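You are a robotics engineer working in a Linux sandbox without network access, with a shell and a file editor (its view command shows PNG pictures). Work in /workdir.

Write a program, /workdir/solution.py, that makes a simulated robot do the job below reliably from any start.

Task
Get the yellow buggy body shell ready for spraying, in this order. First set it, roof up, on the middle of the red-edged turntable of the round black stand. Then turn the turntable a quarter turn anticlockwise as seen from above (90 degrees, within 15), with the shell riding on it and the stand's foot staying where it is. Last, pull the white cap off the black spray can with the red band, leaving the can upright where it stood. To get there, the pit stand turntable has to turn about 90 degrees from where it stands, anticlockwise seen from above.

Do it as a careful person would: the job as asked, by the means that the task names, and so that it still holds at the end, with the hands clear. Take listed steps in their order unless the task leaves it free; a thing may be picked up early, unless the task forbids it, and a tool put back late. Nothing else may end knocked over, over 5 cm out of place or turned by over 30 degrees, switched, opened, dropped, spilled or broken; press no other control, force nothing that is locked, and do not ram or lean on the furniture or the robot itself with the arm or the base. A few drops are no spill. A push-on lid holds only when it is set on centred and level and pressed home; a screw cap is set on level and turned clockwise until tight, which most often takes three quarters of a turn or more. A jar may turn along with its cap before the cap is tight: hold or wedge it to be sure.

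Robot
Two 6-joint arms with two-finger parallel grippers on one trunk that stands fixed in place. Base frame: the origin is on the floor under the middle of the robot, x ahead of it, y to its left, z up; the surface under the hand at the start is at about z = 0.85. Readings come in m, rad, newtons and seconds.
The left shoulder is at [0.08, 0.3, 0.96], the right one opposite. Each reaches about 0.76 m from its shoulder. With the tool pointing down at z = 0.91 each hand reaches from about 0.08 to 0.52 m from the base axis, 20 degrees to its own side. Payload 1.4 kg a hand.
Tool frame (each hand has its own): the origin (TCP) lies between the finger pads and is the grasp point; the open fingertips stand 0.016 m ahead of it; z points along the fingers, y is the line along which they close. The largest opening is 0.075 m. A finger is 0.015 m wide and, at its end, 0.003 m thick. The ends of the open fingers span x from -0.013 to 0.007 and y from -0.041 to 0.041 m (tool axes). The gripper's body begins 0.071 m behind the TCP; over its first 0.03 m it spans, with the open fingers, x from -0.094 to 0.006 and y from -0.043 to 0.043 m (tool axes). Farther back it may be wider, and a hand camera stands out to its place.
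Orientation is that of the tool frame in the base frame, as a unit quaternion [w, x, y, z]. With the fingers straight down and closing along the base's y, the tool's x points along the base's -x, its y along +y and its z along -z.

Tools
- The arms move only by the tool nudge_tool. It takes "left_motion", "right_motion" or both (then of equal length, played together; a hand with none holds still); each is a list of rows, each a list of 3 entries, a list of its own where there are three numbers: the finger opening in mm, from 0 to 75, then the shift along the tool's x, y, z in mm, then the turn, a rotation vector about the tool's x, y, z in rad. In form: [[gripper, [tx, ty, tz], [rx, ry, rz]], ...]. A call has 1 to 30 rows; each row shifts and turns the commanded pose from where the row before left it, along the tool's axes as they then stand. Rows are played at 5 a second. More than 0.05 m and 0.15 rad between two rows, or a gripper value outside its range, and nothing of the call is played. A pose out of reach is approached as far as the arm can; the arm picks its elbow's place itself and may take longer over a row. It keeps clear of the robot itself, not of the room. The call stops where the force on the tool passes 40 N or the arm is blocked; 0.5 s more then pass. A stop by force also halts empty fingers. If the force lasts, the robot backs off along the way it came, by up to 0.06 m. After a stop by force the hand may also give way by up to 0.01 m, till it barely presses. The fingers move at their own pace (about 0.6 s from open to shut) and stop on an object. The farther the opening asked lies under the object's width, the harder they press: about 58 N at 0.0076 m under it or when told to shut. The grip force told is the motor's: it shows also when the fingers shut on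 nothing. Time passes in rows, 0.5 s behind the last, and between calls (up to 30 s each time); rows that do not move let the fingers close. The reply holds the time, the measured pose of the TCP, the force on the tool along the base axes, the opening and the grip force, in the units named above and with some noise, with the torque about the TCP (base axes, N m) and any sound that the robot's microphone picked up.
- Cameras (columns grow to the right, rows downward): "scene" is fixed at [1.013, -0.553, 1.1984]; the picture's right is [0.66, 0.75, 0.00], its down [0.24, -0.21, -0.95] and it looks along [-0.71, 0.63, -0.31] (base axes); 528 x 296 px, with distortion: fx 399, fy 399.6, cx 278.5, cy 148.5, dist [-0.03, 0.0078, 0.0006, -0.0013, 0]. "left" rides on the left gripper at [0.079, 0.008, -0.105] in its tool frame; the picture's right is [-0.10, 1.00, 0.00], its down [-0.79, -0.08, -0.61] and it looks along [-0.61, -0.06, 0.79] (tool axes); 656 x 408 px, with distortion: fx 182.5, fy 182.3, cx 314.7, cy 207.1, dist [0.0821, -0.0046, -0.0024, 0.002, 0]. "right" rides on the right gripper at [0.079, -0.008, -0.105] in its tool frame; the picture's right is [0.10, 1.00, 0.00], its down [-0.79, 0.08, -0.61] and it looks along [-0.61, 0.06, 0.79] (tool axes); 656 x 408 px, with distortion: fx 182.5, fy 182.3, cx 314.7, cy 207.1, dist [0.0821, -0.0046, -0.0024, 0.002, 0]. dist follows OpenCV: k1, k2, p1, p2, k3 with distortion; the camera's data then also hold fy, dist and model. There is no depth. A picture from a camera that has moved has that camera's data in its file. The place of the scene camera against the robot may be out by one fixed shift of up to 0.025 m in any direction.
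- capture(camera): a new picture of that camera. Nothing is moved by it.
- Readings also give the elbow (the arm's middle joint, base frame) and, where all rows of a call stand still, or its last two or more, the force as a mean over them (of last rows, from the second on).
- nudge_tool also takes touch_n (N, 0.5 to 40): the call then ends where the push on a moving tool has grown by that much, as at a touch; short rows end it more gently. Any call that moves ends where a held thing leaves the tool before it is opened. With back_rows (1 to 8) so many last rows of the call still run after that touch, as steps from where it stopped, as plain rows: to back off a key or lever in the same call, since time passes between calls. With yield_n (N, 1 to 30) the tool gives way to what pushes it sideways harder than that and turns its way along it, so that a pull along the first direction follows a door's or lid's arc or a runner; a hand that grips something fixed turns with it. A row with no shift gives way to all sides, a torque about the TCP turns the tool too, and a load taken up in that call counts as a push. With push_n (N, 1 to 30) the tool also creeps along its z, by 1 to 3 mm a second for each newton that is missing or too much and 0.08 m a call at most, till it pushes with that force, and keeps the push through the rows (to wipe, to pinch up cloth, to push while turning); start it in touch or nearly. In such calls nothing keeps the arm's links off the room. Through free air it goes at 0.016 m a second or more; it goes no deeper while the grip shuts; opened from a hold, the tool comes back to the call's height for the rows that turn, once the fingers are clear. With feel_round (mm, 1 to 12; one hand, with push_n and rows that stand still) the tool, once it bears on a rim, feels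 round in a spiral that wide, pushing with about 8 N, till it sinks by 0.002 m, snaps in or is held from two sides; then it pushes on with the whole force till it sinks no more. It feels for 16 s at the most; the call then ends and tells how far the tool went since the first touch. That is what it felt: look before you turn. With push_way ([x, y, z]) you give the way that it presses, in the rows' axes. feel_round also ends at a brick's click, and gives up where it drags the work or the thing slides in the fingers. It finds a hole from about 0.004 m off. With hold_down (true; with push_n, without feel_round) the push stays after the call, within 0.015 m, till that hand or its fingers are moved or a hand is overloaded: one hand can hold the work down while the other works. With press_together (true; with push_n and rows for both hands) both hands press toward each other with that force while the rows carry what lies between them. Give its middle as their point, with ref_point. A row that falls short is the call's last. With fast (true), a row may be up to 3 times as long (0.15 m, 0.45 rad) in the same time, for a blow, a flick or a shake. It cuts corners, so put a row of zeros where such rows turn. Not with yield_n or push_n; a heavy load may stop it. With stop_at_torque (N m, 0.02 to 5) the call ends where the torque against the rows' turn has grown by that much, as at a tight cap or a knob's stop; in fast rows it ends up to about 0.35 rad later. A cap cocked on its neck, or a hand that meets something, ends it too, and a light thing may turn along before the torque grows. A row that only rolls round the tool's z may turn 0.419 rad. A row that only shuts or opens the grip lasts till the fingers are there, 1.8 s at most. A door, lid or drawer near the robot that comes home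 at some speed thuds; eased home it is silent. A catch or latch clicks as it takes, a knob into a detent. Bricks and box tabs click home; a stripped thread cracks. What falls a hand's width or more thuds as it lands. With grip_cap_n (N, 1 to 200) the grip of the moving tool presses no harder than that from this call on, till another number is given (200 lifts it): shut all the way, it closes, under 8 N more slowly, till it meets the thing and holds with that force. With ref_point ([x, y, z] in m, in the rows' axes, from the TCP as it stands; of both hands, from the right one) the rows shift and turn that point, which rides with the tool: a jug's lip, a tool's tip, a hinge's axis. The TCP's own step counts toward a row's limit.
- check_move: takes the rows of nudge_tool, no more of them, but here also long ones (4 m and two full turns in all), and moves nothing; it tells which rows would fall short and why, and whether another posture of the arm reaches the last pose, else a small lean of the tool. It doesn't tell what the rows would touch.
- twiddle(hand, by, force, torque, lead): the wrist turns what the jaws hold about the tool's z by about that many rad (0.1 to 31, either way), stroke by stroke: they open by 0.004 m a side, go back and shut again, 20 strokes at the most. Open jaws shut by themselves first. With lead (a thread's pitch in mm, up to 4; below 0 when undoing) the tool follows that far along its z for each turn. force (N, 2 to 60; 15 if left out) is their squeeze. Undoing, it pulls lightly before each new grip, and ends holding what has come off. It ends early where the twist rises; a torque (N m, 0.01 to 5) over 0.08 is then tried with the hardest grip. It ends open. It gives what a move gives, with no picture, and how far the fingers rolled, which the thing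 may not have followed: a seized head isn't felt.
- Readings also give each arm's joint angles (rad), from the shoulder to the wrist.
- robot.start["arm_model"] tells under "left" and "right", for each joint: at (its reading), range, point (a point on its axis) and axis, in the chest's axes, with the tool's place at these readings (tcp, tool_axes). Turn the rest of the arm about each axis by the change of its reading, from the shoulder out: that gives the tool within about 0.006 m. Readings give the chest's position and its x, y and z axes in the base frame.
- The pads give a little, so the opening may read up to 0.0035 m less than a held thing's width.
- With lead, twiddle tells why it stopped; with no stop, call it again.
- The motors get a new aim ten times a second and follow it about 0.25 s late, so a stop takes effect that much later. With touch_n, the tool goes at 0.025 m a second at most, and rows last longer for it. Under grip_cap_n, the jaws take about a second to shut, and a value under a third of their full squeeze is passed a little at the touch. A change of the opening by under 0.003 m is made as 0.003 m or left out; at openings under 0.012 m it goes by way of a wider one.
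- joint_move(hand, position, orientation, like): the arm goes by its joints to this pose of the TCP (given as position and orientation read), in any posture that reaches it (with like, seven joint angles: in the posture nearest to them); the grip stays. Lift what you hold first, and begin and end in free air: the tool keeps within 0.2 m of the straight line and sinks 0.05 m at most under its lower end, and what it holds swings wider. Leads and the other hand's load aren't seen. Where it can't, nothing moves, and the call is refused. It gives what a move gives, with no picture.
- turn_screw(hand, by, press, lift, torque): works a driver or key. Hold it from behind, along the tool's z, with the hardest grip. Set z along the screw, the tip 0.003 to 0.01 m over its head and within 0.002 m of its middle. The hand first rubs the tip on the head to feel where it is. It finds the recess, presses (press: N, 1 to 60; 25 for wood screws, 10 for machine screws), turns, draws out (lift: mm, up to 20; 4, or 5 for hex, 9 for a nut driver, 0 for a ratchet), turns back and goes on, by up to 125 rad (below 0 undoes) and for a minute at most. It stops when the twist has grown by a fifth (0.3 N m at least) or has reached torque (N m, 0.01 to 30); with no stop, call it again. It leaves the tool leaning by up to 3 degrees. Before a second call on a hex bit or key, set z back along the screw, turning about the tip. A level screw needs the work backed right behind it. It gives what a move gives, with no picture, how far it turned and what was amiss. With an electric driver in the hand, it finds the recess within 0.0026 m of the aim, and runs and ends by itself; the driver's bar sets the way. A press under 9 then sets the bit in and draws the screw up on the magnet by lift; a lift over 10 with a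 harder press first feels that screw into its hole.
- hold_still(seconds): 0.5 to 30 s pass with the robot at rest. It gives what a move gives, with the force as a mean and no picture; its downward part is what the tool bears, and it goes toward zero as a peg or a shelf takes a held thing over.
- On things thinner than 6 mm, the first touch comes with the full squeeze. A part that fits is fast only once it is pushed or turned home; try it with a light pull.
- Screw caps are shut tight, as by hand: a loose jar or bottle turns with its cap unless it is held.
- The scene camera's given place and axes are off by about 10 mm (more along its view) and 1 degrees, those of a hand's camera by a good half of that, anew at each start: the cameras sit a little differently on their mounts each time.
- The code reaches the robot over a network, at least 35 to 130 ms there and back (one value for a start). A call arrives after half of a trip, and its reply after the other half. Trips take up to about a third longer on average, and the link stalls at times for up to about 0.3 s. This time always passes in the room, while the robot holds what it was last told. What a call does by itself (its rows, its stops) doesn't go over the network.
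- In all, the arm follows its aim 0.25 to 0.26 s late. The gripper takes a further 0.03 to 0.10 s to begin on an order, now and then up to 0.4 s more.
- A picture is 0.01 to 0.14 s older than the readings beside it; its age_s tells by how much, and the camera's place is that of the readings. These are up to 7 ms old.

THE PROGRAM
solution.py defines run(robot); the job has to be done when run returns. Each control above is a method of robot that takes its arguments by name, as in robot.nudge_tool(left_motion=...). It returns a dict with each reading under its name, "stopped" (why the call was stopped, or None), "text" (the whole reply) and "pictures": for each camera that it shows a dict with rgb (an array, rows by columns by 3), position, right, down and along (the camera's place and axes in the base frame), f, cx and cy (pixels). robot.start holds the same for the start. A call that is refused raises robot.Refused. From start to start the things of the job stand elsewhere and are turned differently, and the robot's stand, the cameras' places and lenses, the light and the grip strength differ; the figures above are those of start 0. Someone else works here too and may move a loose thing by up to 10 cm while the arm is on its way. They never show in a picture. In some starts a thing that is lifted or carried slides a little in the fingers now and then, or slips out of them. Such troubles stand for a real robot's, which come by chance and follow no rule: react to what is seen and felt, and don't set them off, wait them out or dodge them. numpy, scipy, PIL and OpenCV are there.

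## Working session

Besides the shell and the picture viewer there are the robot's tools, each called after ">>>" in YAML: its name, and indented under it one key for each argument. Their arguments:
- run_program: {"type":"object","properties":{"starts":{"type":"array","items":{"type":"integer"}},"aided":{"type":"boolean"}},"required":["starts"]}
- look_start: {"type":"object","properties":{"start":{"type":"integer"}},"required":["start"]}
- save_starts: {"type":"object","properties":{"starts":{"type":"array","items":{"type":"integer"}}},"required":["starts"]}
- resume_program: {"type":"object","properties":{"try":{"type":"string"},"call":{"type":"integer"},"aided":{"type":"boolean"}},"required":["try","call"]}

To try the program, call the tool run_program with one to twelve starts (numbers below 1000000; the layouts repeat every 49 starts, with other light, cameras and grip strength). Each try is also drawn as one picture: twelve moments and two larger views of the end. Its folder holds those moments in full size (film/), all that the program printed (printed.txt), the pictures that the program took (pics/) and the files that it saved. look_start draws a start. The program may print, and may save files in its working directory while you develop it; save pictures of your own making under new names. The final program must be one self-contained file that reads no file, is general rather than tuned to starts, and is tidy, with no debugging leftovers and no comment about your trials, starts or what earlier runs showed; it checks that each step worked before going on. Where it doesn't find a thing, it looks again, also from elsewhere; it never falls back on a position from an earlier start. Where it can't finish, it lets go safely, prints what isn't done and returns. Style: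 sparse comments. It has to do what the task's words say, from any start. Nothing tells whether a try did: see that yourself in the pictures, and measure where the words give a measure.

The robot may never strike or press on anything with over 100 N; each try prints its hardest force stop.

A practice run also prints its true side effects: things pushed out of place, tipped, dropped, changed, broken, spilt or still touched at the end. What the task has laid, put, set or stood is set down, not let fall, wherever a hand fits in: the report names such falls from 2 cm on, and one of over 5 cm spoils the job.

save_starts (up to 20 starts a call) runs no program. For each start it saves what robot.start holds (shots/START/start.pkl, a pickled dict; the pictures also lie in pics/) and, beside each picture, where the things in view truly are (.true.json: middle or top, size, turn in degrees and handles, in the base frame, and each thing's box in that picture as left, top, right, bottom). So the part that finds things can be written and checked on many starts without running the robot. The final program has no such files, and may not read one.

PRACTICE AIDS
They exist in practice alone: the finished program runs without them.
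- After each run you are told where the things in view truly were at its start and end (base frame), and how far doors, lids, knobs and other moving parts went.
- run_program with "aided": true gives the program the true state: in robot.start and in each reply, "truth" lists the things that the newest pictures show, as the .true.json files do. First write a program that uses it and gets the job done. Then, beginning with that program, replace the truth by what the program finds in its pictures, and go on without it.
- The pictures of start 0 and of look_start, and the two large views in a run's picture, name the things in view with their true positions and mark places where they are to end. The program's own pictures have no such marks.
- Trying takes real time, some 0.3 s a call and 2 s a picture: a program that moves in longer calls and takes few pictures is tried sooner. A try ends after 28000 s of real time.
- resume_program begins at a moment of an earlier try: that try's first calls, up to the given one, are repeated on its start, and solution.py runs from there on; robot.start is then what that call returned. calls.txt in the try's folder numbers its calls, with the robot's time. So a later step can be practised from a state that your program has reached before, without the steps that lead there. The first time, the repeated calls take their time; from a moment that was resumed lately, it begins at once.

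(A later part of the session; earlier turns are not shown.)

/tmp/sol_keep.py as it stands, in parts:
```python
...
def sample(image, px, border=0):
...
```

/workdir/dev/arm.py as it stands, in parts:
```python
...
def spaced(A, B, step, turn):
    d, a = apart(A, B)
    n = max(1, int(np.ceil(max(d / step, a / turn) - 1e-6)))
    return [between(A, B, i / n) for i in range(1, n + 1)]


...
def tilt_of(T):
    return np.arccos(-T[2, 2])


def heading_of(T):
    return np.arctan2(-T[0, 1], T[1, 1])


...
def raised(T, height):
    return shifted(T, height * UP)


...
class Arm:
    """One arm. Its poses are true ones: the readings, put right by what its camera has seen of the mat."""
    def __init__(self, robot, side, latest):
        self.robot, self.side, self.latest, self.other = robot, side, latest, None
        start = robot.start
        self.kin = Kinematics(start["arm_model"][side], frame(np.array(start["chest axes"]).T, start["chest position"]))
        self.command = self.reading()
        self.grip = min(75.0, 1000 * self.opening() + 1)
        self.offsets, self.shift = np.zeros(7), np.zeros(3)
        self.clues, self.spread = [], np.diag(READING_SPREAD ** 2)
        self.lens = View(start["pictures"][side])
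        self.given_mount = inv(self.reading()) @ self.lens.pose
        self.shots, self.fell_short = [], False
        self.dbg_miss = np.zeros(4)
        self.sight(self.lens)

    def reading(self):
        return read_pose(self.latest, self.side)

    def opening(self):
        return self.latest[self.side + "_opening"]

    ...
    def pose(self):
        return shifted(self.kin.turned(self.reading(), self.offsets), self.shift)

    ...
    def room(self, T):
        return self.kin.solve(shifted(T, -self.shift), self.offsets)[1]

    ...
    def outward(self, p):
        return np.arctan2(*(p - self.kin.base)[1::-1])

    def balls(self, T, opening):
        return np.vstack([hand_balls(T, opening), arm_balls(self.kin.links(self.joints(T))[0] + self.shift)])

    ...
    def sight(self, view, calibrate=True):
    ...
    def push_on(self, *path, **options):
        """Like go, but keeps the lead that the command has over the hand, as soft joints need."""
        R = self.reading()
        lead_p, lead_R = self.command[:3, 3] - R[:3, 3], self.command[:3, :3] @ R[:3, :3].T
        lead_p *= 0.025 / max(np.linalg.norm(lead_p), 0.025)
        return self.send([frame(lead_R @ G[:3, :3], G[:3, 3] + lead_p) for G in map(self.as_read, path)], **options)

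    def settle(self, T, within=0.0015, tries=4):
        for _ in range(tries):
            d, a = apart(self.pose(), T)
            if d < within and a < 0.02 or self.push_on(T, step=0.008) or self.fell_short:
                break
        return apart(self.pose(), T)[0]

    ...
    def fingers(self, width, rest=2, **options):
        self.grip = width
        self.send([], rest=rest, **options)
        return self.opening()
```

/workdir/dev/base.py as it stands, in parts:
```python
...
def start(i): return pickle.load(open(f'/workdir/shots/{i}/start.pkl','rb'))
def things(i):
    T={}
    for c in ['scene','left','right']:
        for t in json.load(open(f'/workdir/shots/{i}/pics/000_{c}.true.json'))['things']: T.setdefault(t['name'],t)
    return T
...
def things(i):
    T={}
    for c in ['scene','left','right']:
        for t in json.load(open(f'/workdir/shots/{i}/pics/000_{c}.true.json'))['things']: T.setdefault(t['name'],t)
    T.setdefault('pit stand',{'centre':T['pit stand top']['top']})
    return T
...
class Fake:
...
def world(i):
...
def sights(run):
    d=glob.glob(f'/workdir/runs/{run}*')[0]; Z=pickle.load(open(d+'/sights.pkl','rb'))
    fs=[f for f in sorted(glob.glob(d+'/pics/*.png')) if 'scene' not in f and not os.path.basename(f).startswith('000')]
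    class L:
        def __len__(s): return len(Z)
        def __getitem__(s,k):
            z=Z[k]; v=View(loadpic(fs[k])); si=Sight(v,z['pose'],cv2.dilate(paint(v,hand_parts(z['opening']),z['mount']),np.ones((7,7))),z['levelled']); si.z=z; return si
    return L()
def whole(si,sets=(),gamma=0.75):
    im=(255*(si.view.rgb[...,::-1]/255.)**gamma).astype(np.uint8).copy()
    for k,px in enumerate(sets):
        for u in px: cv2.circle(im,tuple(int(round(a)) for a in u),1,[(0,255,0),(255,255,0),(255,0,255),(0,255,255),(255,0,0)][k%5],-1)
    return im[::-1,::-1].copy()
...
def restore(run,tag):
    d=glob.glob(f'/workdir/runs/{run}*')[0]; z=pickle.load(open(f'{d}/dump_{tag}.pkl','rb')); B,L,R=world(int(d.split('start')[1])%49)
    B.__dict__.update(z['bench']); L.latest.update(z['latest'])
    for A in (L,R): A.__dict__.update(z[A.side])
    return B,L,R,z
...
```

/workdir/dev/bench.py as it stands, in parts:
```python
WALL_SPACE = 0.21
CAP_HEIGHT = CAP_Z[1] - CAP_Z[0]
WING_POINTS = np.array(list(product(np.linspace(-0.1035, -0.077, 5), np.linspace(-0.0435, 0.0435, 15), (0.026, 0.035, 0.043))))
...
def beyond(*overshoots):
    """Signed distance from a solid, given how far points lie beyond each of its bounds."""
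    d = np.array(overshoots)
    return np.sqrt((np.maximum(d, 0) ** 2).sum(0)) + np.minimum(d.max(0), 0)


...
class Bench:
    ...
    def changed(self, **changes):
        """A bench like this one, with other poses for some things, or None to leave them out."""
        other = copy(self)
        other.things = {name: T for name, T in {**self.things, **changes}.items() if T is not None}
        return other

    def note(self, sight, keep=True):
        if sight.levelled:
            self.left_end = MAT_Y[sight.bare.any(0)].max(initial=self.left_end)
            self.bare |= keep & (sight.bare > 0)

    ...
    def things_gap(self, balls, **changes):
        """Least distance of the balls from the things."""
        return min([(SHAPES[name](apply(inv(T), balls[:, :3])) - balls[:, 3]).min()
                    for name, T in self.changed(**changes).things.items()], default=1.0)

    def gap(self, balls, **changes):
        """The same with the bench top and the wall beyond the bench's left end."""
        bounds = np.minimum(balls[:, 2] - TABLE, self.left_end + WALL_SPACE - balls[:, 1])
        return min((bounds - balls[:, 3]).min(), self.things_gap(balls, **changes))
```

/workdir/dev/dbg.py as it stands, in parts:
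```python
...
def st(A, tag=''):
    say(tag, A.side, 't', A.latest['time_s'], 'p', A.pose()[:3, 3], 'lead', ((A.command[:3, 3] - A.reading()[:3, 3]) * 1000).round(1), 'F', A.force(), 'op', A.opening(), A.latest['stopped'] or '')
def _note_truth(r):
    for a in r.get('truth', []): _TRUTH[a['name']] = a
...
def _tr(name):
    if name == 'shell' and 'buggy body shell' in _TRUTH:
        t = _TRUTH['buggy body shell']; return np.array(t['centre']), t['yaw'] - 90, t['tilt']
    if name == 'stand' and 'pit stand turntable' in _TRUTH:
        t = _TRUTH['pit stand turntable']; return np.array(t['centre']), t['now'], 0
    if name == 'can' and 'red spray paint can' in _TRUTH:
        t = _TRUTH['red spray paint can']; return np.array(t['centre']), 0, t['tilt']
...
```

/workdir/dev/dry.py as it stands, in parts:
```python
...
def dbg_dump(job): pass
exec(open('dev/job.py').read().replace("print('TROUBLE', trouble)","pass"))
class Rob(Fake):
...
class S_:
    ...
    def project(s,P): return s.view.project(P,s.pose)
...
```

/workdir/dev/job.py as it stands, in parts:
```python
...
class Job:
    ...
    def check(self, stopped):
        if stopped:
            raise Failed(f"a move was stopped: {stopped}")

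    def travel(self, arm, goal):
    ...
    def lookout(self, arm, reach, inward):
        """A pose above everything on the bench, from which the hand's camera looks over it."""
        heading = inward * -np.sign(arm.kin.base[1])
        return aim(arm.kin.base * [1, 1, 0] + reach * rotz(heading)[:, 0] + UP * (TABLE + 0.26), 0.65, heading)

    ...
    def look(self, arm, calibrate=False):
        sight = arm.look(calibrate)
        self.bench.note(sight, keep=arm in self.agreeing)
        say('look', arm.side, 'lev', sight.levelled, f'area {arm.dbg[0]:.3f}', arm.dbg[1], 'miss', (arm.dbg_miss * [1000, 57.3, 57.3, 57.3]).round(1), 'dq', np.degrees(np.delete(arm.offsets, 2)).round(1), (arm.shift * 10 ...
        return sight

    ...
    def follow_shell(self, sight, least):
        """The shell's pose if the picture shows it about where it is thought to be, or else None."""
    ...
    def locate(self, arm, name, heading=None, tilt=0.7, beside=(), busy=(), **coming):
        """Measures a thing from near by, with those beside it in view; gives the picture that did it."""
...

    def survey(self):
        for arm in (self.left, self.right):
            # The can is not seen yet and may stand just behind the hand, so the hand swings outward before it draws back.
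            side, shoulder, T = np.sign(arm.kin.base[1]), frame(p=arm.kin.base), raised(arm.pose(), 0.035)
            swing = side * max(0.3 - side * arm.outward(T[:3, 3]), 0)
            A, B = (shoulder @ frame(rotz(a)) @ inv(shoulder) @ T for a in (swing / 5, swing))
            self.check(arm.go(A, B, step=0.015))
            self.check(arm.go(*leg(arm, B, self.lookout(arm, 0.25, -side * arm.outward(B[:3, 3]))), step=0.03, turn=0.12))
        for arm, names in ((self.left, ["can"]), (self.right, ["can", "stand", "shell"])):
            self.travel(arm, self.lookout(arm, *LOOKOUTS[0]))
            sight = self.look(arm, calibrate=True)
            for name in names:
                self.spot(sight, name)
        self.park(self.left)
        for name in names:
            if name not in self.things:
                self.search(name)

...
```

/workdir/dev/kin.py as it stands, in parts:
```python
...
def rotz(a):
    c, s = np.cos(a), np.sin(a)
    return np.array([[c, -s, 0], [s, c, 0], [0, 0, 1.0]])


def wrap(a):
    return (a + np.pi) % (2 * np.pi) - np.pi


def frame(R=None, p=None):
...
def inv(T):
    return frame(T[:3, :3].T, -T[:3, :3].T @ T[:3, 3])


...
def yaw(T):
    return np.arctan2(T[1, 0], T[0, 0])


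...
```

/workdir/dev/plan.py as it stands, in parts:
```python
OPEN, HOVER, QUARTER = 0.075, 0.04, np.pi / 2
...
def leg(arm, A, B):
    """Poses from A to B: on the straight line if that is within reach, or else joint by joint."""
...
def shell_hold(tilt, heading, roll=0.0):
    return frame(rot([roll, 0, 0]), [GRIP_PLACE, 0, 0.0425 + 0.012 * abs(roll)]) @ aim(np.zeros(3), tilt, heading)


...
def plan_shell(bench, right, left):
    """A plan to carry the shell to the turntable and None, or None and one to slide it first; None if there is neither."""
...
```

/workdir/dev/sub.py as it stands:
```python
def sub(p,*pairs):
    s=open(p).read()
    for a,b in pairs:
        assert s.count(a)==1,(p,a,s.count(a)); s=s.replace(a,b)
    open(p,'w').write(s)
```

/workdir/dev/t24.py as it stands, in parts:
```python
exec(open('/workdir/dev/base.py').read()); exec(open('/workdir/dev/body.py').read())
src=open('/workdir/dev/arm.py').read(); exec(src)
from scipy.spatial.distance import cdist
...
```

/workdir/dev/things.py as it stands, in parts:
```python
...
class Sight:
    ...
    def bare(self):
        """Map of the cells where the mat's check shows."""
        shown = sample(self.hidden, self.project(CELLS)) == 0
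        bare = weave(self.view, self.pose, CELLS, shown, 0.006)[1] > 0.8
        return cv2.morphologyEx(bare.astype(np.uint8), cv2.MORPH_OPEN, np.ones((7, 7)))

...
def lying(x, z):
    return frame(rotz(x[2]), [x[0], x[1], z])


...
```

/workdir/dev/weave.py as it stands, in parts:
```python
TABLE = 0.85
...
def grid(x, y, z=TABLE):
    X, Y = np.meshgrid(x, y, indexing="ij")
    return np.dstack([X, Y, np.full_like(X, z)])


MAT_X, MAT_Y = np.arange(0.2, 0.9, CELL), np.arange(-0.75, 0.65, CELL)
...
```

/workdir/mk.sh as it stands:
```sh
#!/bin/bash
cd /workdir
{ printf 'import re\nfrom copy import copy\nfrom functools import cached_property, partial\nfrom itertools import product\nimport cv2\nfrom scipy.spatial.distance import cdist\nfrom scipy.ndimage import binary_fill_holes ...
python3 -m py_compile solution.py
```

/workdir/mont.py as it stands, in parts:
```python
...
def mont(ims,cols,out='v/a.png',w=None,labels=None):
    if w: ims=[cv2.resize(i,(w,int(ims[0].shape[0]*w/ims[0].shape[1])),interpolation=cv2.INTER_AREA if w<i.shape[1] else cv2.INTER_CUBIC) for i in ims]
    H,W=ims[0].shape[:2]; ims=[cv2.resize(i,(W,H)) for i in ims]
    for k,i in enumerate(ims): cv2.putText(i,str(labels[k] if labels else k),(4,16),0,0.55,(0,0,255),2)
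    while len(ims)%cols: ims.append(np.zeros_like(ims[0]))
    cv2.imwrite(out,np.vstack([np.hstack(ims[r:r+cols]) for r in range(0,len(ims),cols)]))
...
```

View /workdir/v/a.png

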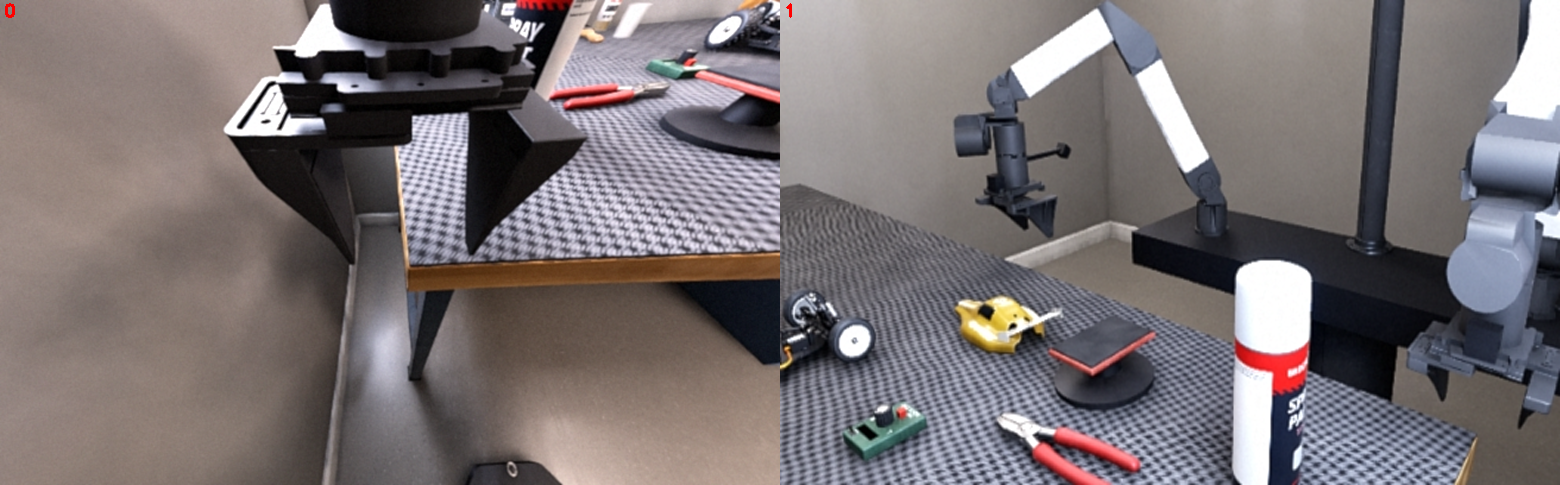

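```bash
cd /workdir && cat > /tmp/t2.py <<'EOF'
exec(open('dev/base.py').read())
ims=[];labs=[]
for i in range(49):
    r=Fake(i); latest=dict(r.start); L=Arm(r,'left',latest); si=L.sight(L.lens,False); st=things(i)['pit stand']['centre']
    x=np.arange(0.75,-0.15,-0.006); y=st[1]+np.arange(0.9,0.3,-0.004)
    im=sample(si.view.rgb,si.project(grid(x,y,0.04)))[...,::-1].copy(); im=(255*(im/255.)**.7).astype(np.uint8)
    for v in (.5,.6,.7): cv2.line(im,(int((.9-v)/.004),130),(int((.9-v)/.004),150),(0,255,0),1)
    ims.append(im); labs.append(f'{i} {st[1]} {int(si.levelled)}')
mont(ims,10,labels=labs,w=150)
EOF
python3 /tmp/t2.py; cat mont.py
```

```text
import sys,glob,cv2,numpy as np
def mont(ims,cols,out='v/a.png',w=None,labels=None):
    if w: ims=[cv2.resize(i,(w,int(ims[0].shape[0]*w/ims[0].shape[1])),interpolation=cv2.INTER_AREA if w<i.shape[1] else cv2.INTER_CUBIC) for i in ims]
    H,W=ims[0].shape[:2]; ims=[cv2.resize(i,(W,H)) for i in ims]
    for k,i in enumerate(ims): cv2.putText(i,str(labels[k] if labels else k),(4,16),0,0.55,(0,0,255),2)
    while len(ims)%cols: ims.append(np.zeros_like(ims[0]))
    cv2.imwrite(out,np.vstack([np.hstack(ims[r:r+cols]) for r in range(0,len(ims),cols)]))
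if __name__=='__main__':
    fs=sys.argv[3:]
    mont([cv2.imread(f) for f in fs],int(sys.argv[1]),w=int(sys.argv[2]),labels=[f.split('/')[-1][:-4] for f in fs])
```

View /workdir/v/a.png

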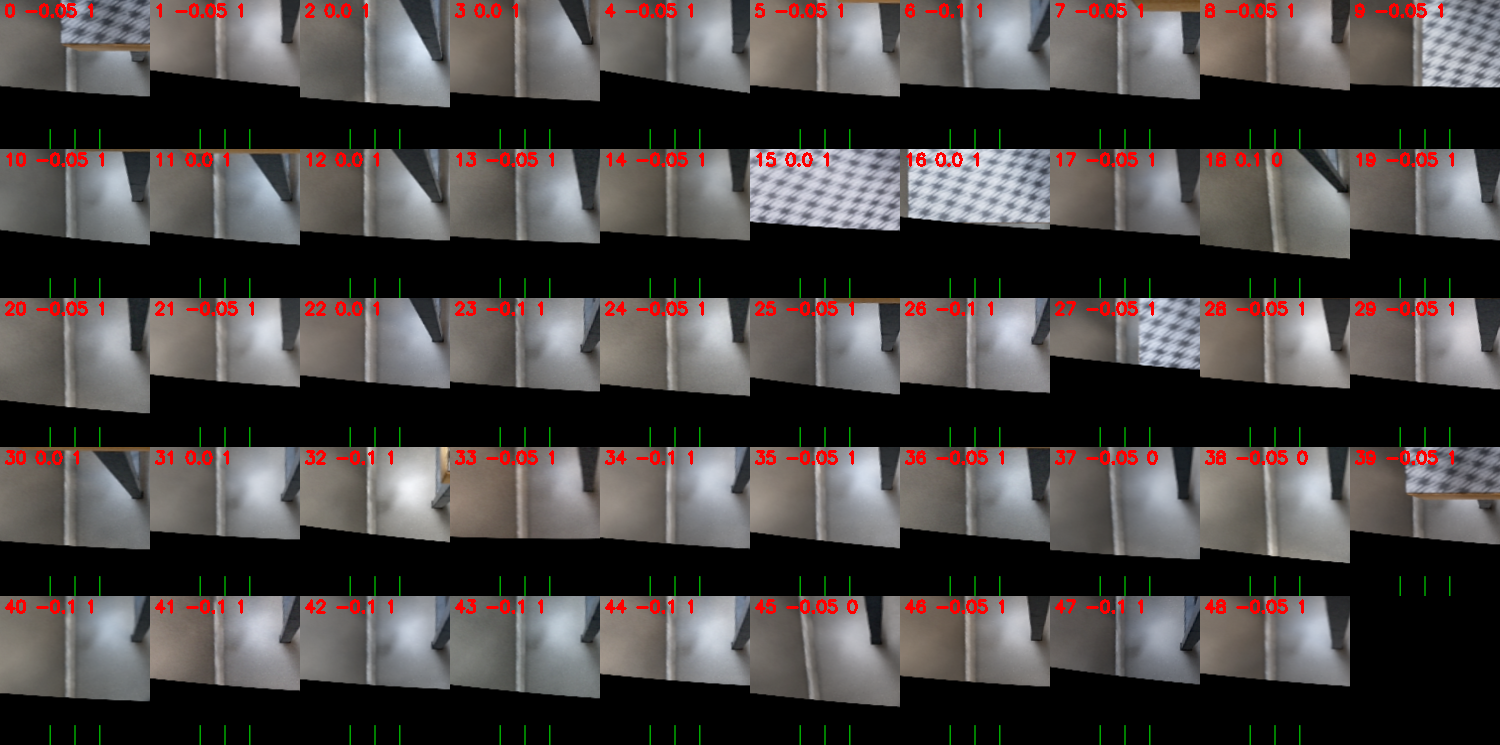

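```bash
cd /workdir && cut -c1-220 runs/036_start139/log.txt | grep -B6 -A6 TROUBLE; python3 - <<'EOF'
exec(open('dev/base.py').read())
ims=[];labs=[]
for run in ('036_start139','035_start116'):
    Z=sights(run); c=[]
    for k in range(len(Z)):
        z=Z[k].z; c.append((z['pose'][1,2]+0.5*z['pose'][2,2]+z['pose'][1,3],k))
    for k in [0]+[k for _,k in sorted(c)[::-1][:1]]:
        si=Z[k]; ims.append(whole(si)); labs.append(f'{run} {k} {si.z["side"]} {si.pose[:3,3].round(2)}')
mont(ims,2,labels=labs,w=780)
EOF
```

```text
===== the bench is not surveyed 0.0
   SEND left 5.0 lead [0. 0. 0.] 0.0 | stopped in row 7 (left hand): the force on the tool passed its limit at 40 N (the readings are from after the stop); the commanded pose is now the measured one
TROUBLE a move was stopped: stopped in row 7 (left hand): the force on the tool passed its limit at 40 N (the readings are from after the stop); the commanded pose is now the measured one
DUMP 1
#0 look left lev True area 0.029 True miss [-5.5 -0.3 -0.9 -0.2] dq [ 0.1 -0.6  0.2 -0.8  0.4 -0. ] [-2.7 -0.2 -2.7]
  spot can MISS
#1 look right lev True area 0.044 True miss [ 4.3 -0.2  1.3  0.5] dq [ 0.1  0.5 -0.1  2.5  0.9  0.3] [9.8 2.6 2.5]
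  spot can MISS
  spot stand [ 0.6182 -0.0958  0.85  ] -177.6 | err [-1.8  4.2] -177.6 tilt 0
```

View /workdir/v/a.png

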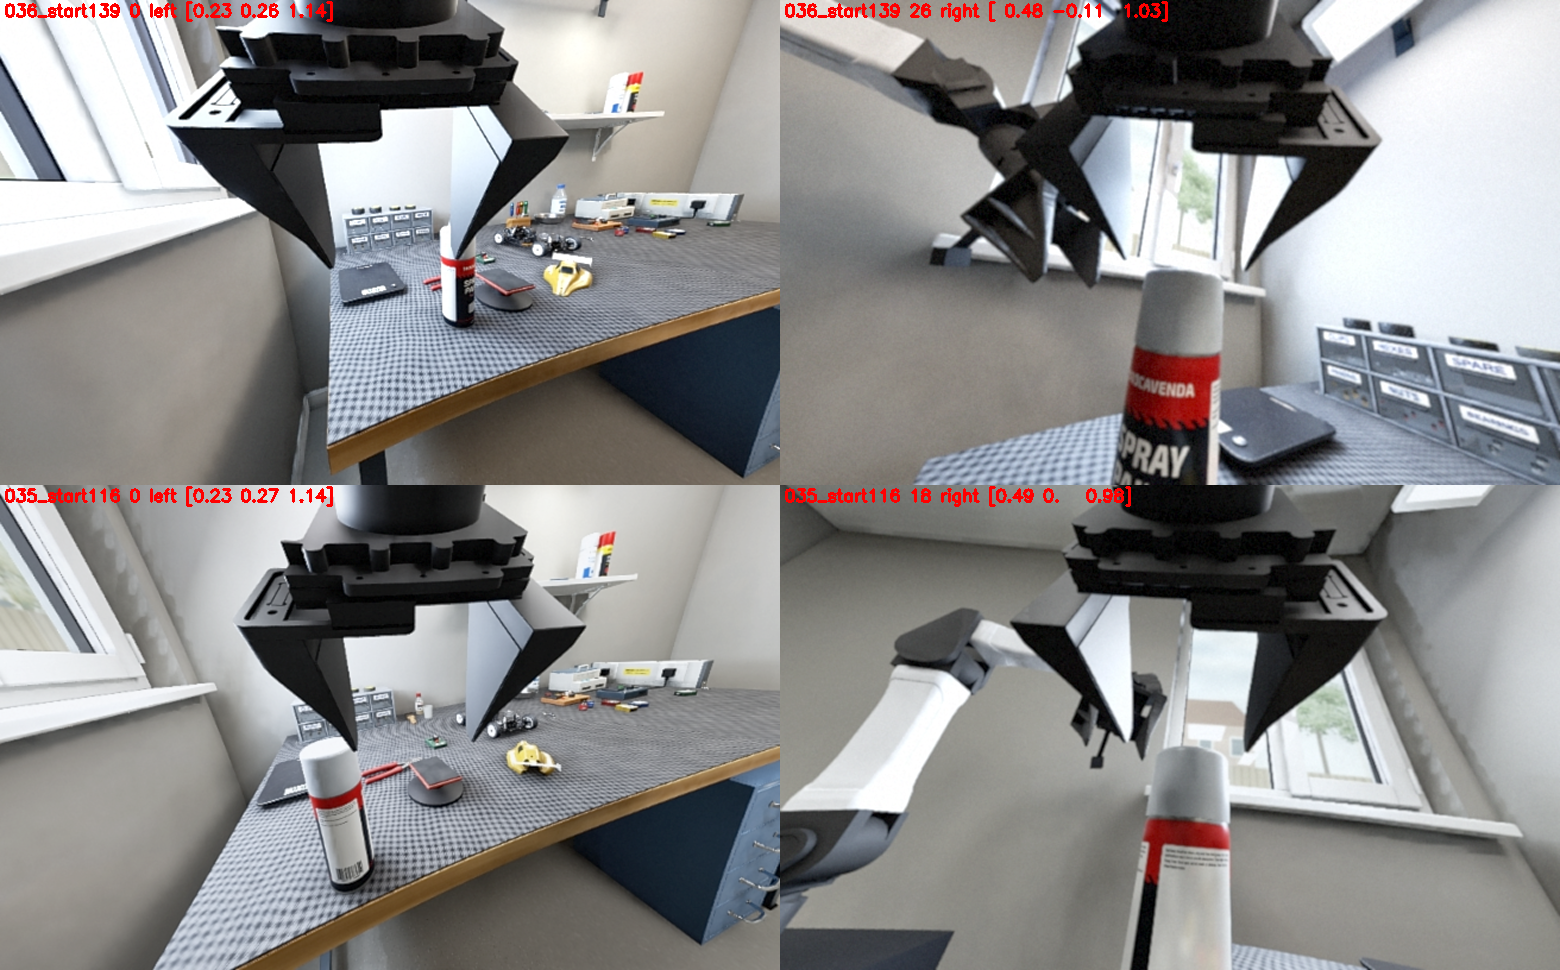

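```bash
cd /workdir && python3 - <<'EOF'
exec(open('dev/base.py').read())
ims=[]
for run,ks,sy,sx in (('036_start139',(0,26),-.1,.62),('035_start116',(0,18),.1,.62)):
  Z=sights(run)
  for k in ks:
    si=Z[k]
    for yy in (.53,.57):
        x=sx+np.arange(-.4,.6,.0025); z=np.arange(1.3,.95,-.0025); X,Zz=np.meshgrid(x,z)
        im=sample(si.view.rgb,si.project(np.dstack([X,0*X+sy+yy,Zz])))[...,::-1].copy()
        for v in (1.0,1.1,1.2): cv2.line(im,(0,int((1.3-v)/.0025)),(400,int((1.3-v)/.0025)),(0,255,0),1)
        for v in (-.3,-.2,-.1,0): cv2.line(im,(int((v+.4)/.0025),125),(int((v+.4)/.0025),140),(0,255,0),1)
        ims.append(im)
mont(ims,2,w=700)
EOF
```

```text
(no output)
```

View /workdir/v/a.png

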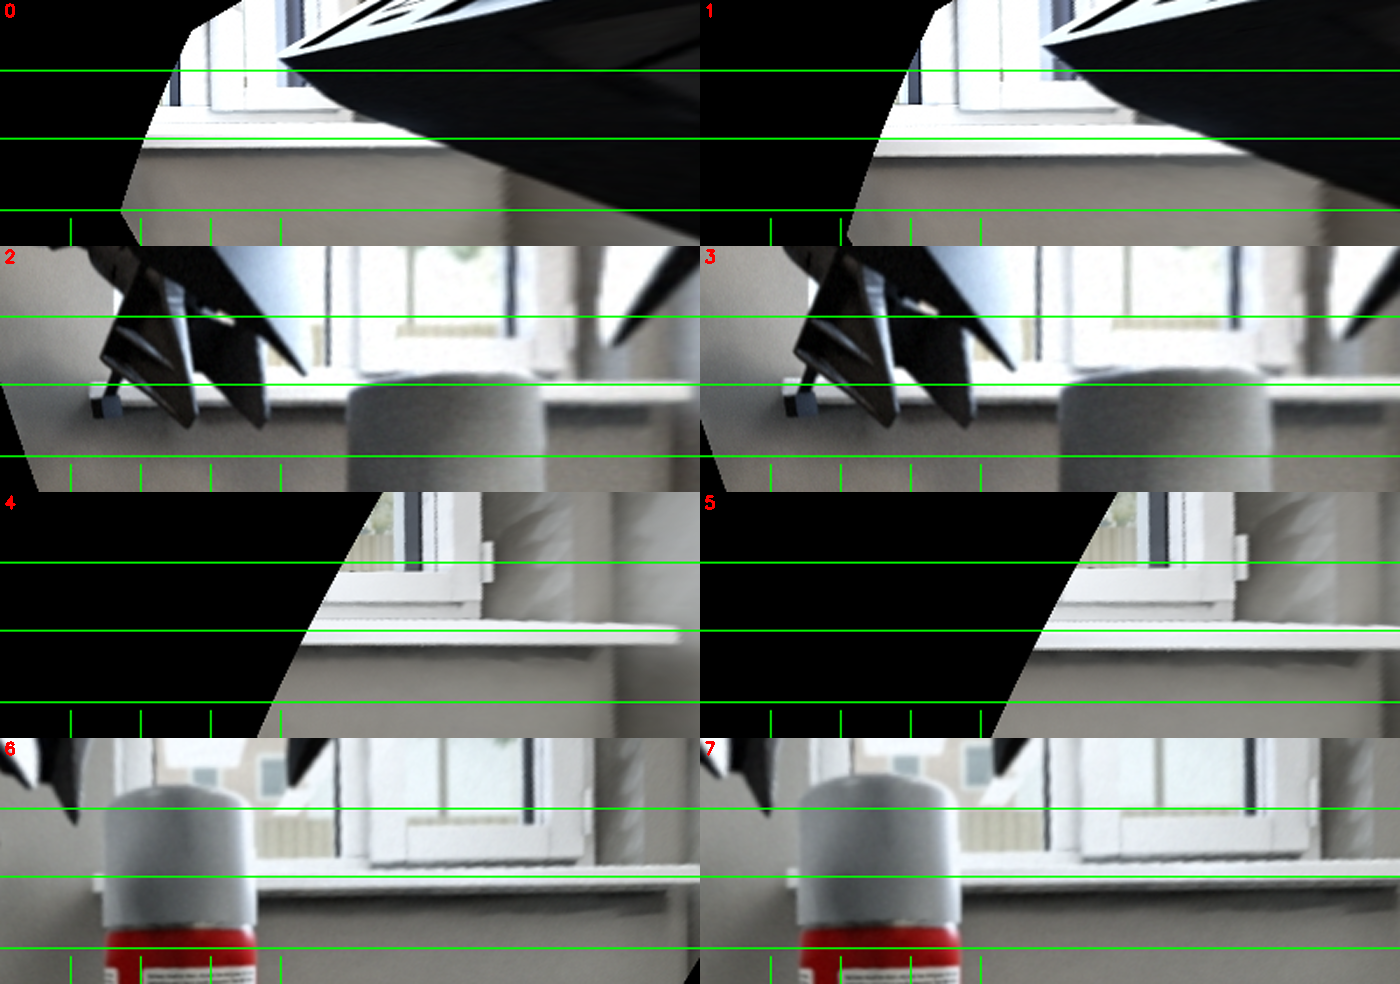

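```bash
cd /workdir && cat > /tmp/e2.py <<'EOF'
exec(open('/workdir/dev/sub.py').read())
sub('/workdir/dev/bench.py',
("WALL_SPACE = 0.21\n","WALL_SPACE, SILL_SPACE, SILL_Z = 0.21, 0.14, 1.07\n"),
('''        """The same with the bench top and the wall beyond the bench's left end."""
        bounds = np.minimum(balls[:, 2] - TABLE, self.left_end + WALL_SPACE - balls[:, 1])
        return''','''        """The same with the bench top, and with the wall and the window's sill beyond the bench's left end."""
        y, z = self.left_end - balls[:, 1], balls[:, 2]
        bounds = np.min([z - TABLE, y + WALL_SPACE, beyond(y + SILL_SPACE, SILL_Z - z)], axis=0)
        return'''))
sub('/workdir/dev/arm.py',("        self.sight(self.lens)\n","        self.first_sight = self.sight(self.lens)\n"))
sub('/workdir/dev/job.py',
('''    def survey(self):
        for arm in (self.left, self.right):
            # The can is not seen yet and may stand just behind the hand, so the hand swings outward before it draws back.
            side, shoulder, T = np.sign(arm.kin.base[1]), frame(p=arm.kin.base), raised(arm.pose(), 0.035)
            swing = side * max(0.3 - side * arm.outward(T[:3, 3]), 0)
            A, B = (shoulder @ frame(rotz(a)) @ inv(shoulder) @ T for a in (swing / 5, swing))
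            self.check(arm.go(A, B, step=0.015))
            self.check(arm.go(*leg(arm, B, self.lookout(arm, 0.25, -side * arm.outward(B[:3, 3]))), step=0.03, turn=0.12))
''','''    def rise(self, arm):
        """Lifts the hand from its start. Where the bench reaches behind it, the can may stand there, so it swings outward first."""
        side, shoulder, T = np.sign(arm.kin.base[1]), frame(p=arm.kin.base), raised(arm.pose(), 0.03)
        self.bench.note(arm.first_sight, keep=False)
        path = [T]
        if T[0, 3] - MAT_X[arm.first_sight.bare.any(1)].min(initial=1) > 0.08 and not self.bench.doubt:
            swung = [shoulder @ frame(rotz(side * a)) @ inv(shoulder) @ T for a in np.arange(0.05, 0.29 - side * arm.outward(T[:3, 3]), 0.025)]
            path = [U for U in swung if self.bench.gap(arm.balls(U, OPEN)) > 0.02] or path
        self.check(arm.go(*path, step=0.015))
        self.check(arm.go(*leg(arm, path[-1], self.lookout(arm, 0.25, -side * arm.outward(path[-1][:3, 3]))), step=0.03, turn=0.12))

    def survey(self):
        for arm in (self.left, self.right):
            if arm.pose()[2, 3] < TABLE + 0.2:
                self.rise(arm)
'''))
EOF
python3 /tmp/e2.py && cat > /tmp/t3.py <<'EOF'
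exec(open('dev/base.py').read())
def say(*a): pass
st=say
exec(open('dev/job.py').read())
for i in range(49):
    job=Job(Fake(i)); B,_,_=world(i); out=[]
    for A in (job.left,job.right):
        P=[A.pose()]
        def go(*path,**k):
            for T in path: P.extend(spaced(P[-1],T,.01,.05))
        A.go=go; job.rise(A)
        bal=[A.balls(T,OPEN) for T in P]; g=[B.things_gap(b) for b in bal]; w=[B.changed(can=None,shell=None,stand=None).gap(b[b[:,2]>1.0]) for b in bal]
        out.append(f'{A.side[0]} y {max(abs(T[1,3]) for T in P):.2f} things {g[0]:.3f}->{min(g):.3f} sill {min(w):.3f} room {min(map(A.room,P)):.2f}'+('!!' if min(g)<min(g[0]-.002,.02) or min(w)<.03 else ''))
    if '!!' in ''.join(out) or abs(job.bench.left_end-B.left_end)>.02 or i in (9,15,16,27,39,42): print(i,f'{job.bench.left_end-B.left_end:.3f}',*out)
EOF
python3 /tmp/t3.py; cut -c1-200 runs/036_start146/log.txt | grep -vE "^#|DUMP" | head -60
```

```text
2 -0.036 l y 0.30 things 0.052->0.052 sill 0.113 room 0.14 r y 0.30 things 0.050->0.050 sill 0.115 room 0.11
3 -0.042 l y 0.30 things 0.036->0.036 sill 0.113 room 0.09 r y 0.30 things 0.110->0.110 sill 0.116 room 0.12
9 0.004 l y 0.40 things -0.013->-0.013 sill 0.024 room 0.06!! r y 0.30 things 0.037->0.037 sill 0.113 room 0.04
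12 -0.028 l y 0.30 things 0.093->0.093 sill 0.117 room 0.17 r y 0.30 things 0.042->0.042 sill 0.113 room 0.13
15 0.004 l y 0.42 things -0.005->-0.005 sill 0.059 room 0.05 r y 0.30 things 0.037->0.035 sill 0.114 room 0.07
16 0.000 l y 0.42 things -0.004->-0.004 sill 0.057 room 0.06 r y 0.51 things 0.147->0.147 sill 0.111 room 0.17
18 -0.190 l y 0.30 things 0.066->0.066 sill 0.117 room 0.12 r y 0.30 things 0.114->0.114 sill 0.116 room 0.12
22 -0.030 l y 0.30 things 0.069->0.069 sill 0.114 room 0.16 r y 0.54 things 0.115->0.115 sill 0.111 room 0.07
27 0.004 l y 0.41 things 0.037->0.037 sill 0.016 room 0.03!! r y 0.53 things 0.179->0.179 sill 0.116 room 0.02
30 -0.032 l y 0.30 things 0.035->0.035 sill 0.113 room 0.07 r y 0.53 things 0.135->0.135 sill 0.118 room 0.09
37 -0.040 l y 0.30 things 0.048->0.048 sill 0.116 room 0.11 r y 0.30 things 0.025->0.025 sill 0.117 room 0.15
38 -0.040 l y 0.30 things 0.024->0.024 sill 0.111 room 0.10 r y 0.30 things 0.043->0.043 sill 0.115 room 0.13
39 0.006 l y 0.30 things 0.037->0.035 sill 0.117 room 0.10 r y 0.55 things 0.051->0.051 sill 0.118 room 0.12
42 0.010 l y 0.30 things 0.124->0.124 sill 0.068 room 0.15 r y 0.56 things 0.149->0.149 sill 0.116 room 0.10
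45 -0.040 l y 0.30 things 0.134->0.134 sill 0.116 room 0.12 r y 0.53 things 0.123->0.123 sill 0.113 room 0.04
===== the bench is not surveyed 0.0
  spot can [0.5031 0.1973 0.8511] 0.0 | err [1.1 0.3] 0.0 tilt 0
  spot can [0.5006 0.1996 0.8511] 0.0 | err [-1.4  2.6] 0.0 tilt 0
  spot stand [ 0.5676 -0.0473  0.8499] 179.8 | err [-2.4  2.7] 179.8 tilt 0
  spot shell [ 0.5977 -0.2861  0.85  ] 85.4 | err [1.7 2.9] 0.4 tilt 0
===== the shell is not set on the turntable 22.5
  spot stand [ 0.5704 -0.0473  0.8493] -179.4 | err [0.4 2.7] -179.4 tilt 0
  spot can MISS
  spot shell [ 0.5998 -0.2915  0.85  ] 84.8 | err [ 3.8 -2.5] -0.2 tilt 0
plan None drag
follow share 0.64 shift [0.8 0.9 0.5] -0.6
  spot shell [ 0.599  -0.2906  0.85  ] 84.2 | err [ 3.  -1.6] -0.8 tilt 0
pinched right t 51.1 p [ 0.6028 -0.299   0.9035] lead [ -2.8  -3.9 -10.8] F [ 3.  -1.3  2.3] op 0.0 
pinched right t 59.2 p [ 0.6085 -0.2964  0.901 ] lead [-4.5 -1.7 -9. ] F [ 2.8 -2.   1.9] op 0.0 
TROUBLE the fingers missed the cabin
  spot stand [ 0.5741 -0.0475  0.8502] 0.5 | err [4.1 2.5] 0.5 tilt 0
  spot can [0.5075 0.1995 0.8511] 0.0 | err [5.5 2.5] 0.0 tilt 0
  spot shell [ 0.6063 -0.2963  0.85  ] 81.6 | err [ 4.3 -1.3] -0.4 tilt 0
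plan None drag
follow share 0.62 shift [-0.4 -0.5  0.4] -0.7
  spot shell [ 0.6068 -0.2967  0.85  ] 80.8 | err [ 4.8 -1.7] -1.2 tilt 0
   SEND right 86.5 lead [0. 0. 0.] 0.0 | stopped in row 4 (right hand): the held thing left the tool; the commanded pose is now the measured one
pinched right t 86.5 p [ 0.6108 -0.3066  0.9045] lead [0. 0. 0.] F [ 6.5 -1.7  2.9] op 0.015 stopped in row 4 (right hand): the held thing left the tool; the commanded pose is now the measured one
pinched right t 96.3 p [ 0.6144 -0.3054  0.9018] lead [-0.1 -4.1 -7.5] F [-4.6  1.9  0. ] op 0.001 
TROUBLE the fingers missed the cabin
  spot stand [ 0.5753 -0.0472  0.8494] -178.9 | err [5.3 2.8] -178.9 tilt 0
  spot can MISS
  spot shell [ 0.6166 -0.3012  0.85  ] 77.3 | err [ 4.6 -1.2] 0.3 tilt 0
plan None drag
follow share 0.08 shift [ 2.9 -0.6  0. ] 0.1
  spot shell MISS
TROUBLE the shell is no longer where it was seen
  spot stand [ 0.5753 -0.0476  0.8506] -0.0 | err [5.3 2.4] -0.0 tilt 0
  spot can [0.5081 0.1994 0.8508] 0.0 | err [6.1 2.4] 0.0 tilt 0
  spot shell [ 0.6173 -0.3022  0.85  ] 77.8 | err [ 5.3 -2.2] 0.8 tilt 0
plan None drag
follow share 0.67 shift [ 0.4 -0.4  0.3] -1.6
  spot shell [ 0.6178 -0.3019  0.85  ] 76.2 | err [ 5.8 -1.9] -0.8 tilt 0
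   SEND right 143.8 lead [0. 0. 0.] 0.0 | stopped in row 6 (right hand): the held thing left the tool; the commanded pose is now the measured one
pinched right t 143.8 p [ 0.6177 -0.3126  0.9018] lead [0. 0. 0.] F [-6.5  1.8 -2.2] op 0.0313 stopped in row 6 (right hand): the held thing left the tool; the commanded pose is now the measured one
pinched right t 152.7 p [ 0.6229 -0.3116  0.9012] lead [-3.5 -1.1 -9. ] F [-1.1  0.   1.6] op 0.0 
TROUBLE the fingers missed the cabin
```

```bash
cd /workdir && sed -i 's/np.arange(0.05, 0.29 - side \* arm.outward(T\[:3, 3\]), 0.025)/np.arange(0.05, 0.21 - side * arm.outward(T[:3, 3]), 0.025)/' dev/job.py && python3 - <<'EOF'
exec(open('dev/base.py').read())
for run,n in (('036_start146',1),):
    B,L,R,z=restore(run,n); B.things['shell']=lying([.599,-.2906,np.radians(84.2)],TABLE)
    S=B.things['shell']; c,d=plan_shell(B,R,L)
    for T in d: H=inv(S)@T; print(T[:3,3],np.degrees([tilt_of(T),heading_of(T),heading_of(H)]),'roll',np.degrees(np.arcsin(T[2,1])),R.room(T))
for i in range(49):
    B,L,R=world(i); S=B.things['shell']; p=plan_shell(B,R,L)
    if p and p[1]:
        d=p[1]; T=d[0]; print(i,S[:2,3],round(np.degrees(wrap(yaw(S)-R.outward(S[:3,3])))),'tilt,skew,roll',np.degrees([tilt_of(T),wrap(2*heading_of(inv(S)@T))/2,np.arcsin(T[2,1])]).round(),'move',(d[2]-d[0])[:2,3].round(3),round(np.degrees(wrap(heading_of(d[2])-heading_of(T)))))
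Z=sights('036_start146'); 
ims=[whole(Z[k]) for k in range(len(Z)) if Z[k].z['side']=='right' and np.linalg.norm(Z[k].z['reading'][:2,3]-[.6,-.3])<.05][:4]
mont(ims,2,w=700)
EOF
```

```text
[ 0.5978 -0.3025  0.8925] [ 52.7121  64.2    -20.    ] roll 0.0 0.6012491438912475
[ 0.5738 -0.2614  0.8925] [ 52.7121  64.2    -20.    ] roll 0.0 0.6982712567652511
[ 0.5672 -0.2525  0.8925] [ 52.7121   9.2    -75.    ] roll 0.0 1.0785451404862392
8 [ 0.631 -0.327] -94 tilt,skew,roll [ 53. -30.   0.] move [-0.01  -0.013] -60
9 [ 0.542 -0.242] 93 tilt,skew,roll [37. 10.  0.] move [0.01  0.014] 80
10 [ 0.544 -0.255] 93 tilt,skew,roll [49. 10.  0.] move [0.01  0.014] 80
14 [ 0.671 -0.292] 94 tilt,skew,roll [53. 30.  7.] move [-0.049  0.013] 60
21 [ 0.55  -0.249] 81 tilt,skew,roll [43. 20.  0.] move [0.013 0.011] 70
38 [ 0.566 -0.258] -98 tilt,skew,roll [ 53. -10.   0.] move [ 0.011 -0.009] -65
42 [ 0.571 -0.324] -91 tilt,skew,roll [ 53. -20.   0.] move [ 0.011 -0.013] -70
48 [ 0.596 -0.289] 84 tilt,skew,roll [ 53. -20.   0.] move [-0.011  0.013] -70
```

View /workdir/v/a.png

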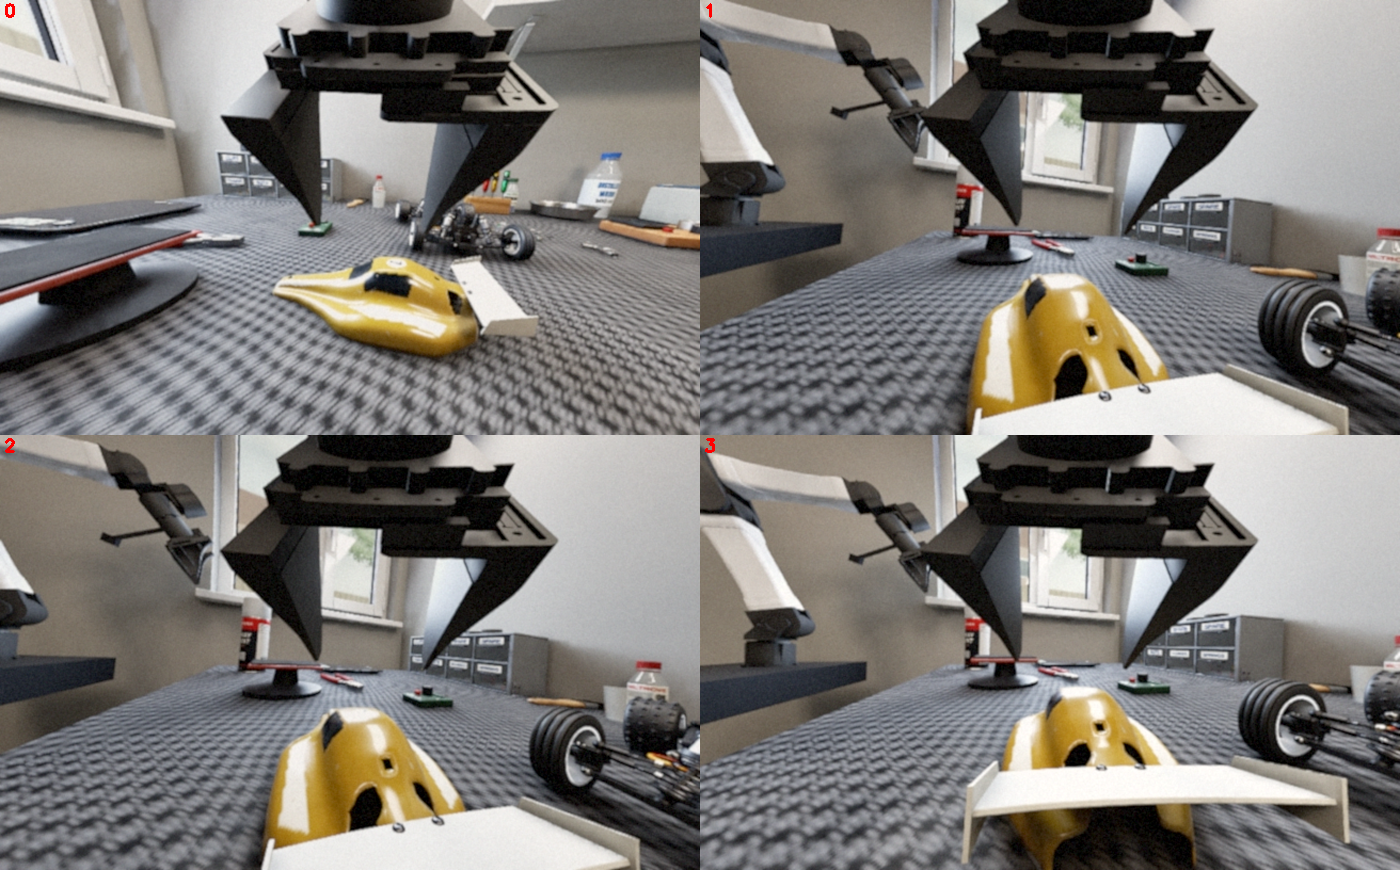

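```bash
cd /workdir && cat > dev/probe10.py <<'EOF'
def run(robot):
    job = Job(robot); job.survey(); arm = job.right
    job.locate(arm, "shell")
    n = 0
    for back, deep, force in ((0, 0, 9), (0.006, 0, 9), (0, 1, 9), (0.006, 1, 9), (0.006, 1, 5)):
        for size in (0.35, 0.52):
            S = job.things["shell"]
            rel = wrap(yaw(S) - arm.outward(S[:3, 3])); end = 0 if abs(rel) < QUARTER else np.pi
            skew = -size * np.sign(wrap(rel + end))
            H = frame(p=[-back, 0, 0]) @ shell_hold(0.92, end + skew)
            job.travel(arm, raised(S @ H, HOVER))
            F = job.follow_shell(job.look(arm), 0.3)
            S = job.things["shell"] = S if F is None else F
            t0 = _tr('shell'); G = S @ H
            arm.settle(raised(G, HOVER * 0.8), within=0.002, tries=2)
            arm.push_on(raised(G, 0.006), step=0.008)
            arm.settle(G)
            if deep:
                arm.settle(raised(G, -0.008), tries=2)
            z0, l0 = arm.pose()[2, 3] - G[2, 3], (arm.command - arm.reading())[2, 3]
            w = arm.fingers(0, rest=6, grip_cap_n=force)
            _note_truth(robot.capture(camera='scene')); t1 = _tr('shell')
            z1 = arm.pose()[2, 3] - G[2, 3]
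            turn = frame(p=G[:3, 3]) @ frame(rotz(np.sign(skew) * 0.6)) @ frame(p=-G[:3, 3])
            stopped = None
            if w > 0.03:
                U = turn @ arm.pose()
                stopped = arm.push_on(U, step=0.008, turn=0.05) if arm.room(U) > 0 else 'far'
            _note_truth(robot.capture(camera='scene')); t2 = _tr('shell')
            print(f'end {end:.0f} back {back} deep {deep} F {force} skew {np.degrees(skew):.0f}: z {z0*1000:.1f} lead {l0*1000:.1f} -> {z1*1000:.1f} w {w*1000:.1f} turned {t1[1]-t0[1]:.0f} tilt {t1[2]} | then w {arm.opening()*1000:.1f} turned {t2[1]-t1[1]:.0f} tilt {t2[2]} {(stopped or "")[-60:-40]}')
            arm.fingers(75); arm.push_on(raised(arm.pose(), HOVER), step=0.01)
            _note_truth(robot.capture(camera='scene')); t2 = _tr('shell')
            job.things["shell"] = lying([*t2[0][:2], np.radians(t2[1])], TABLE)
EOF
./mk.sh job probe10
```

```text
(no output)
```

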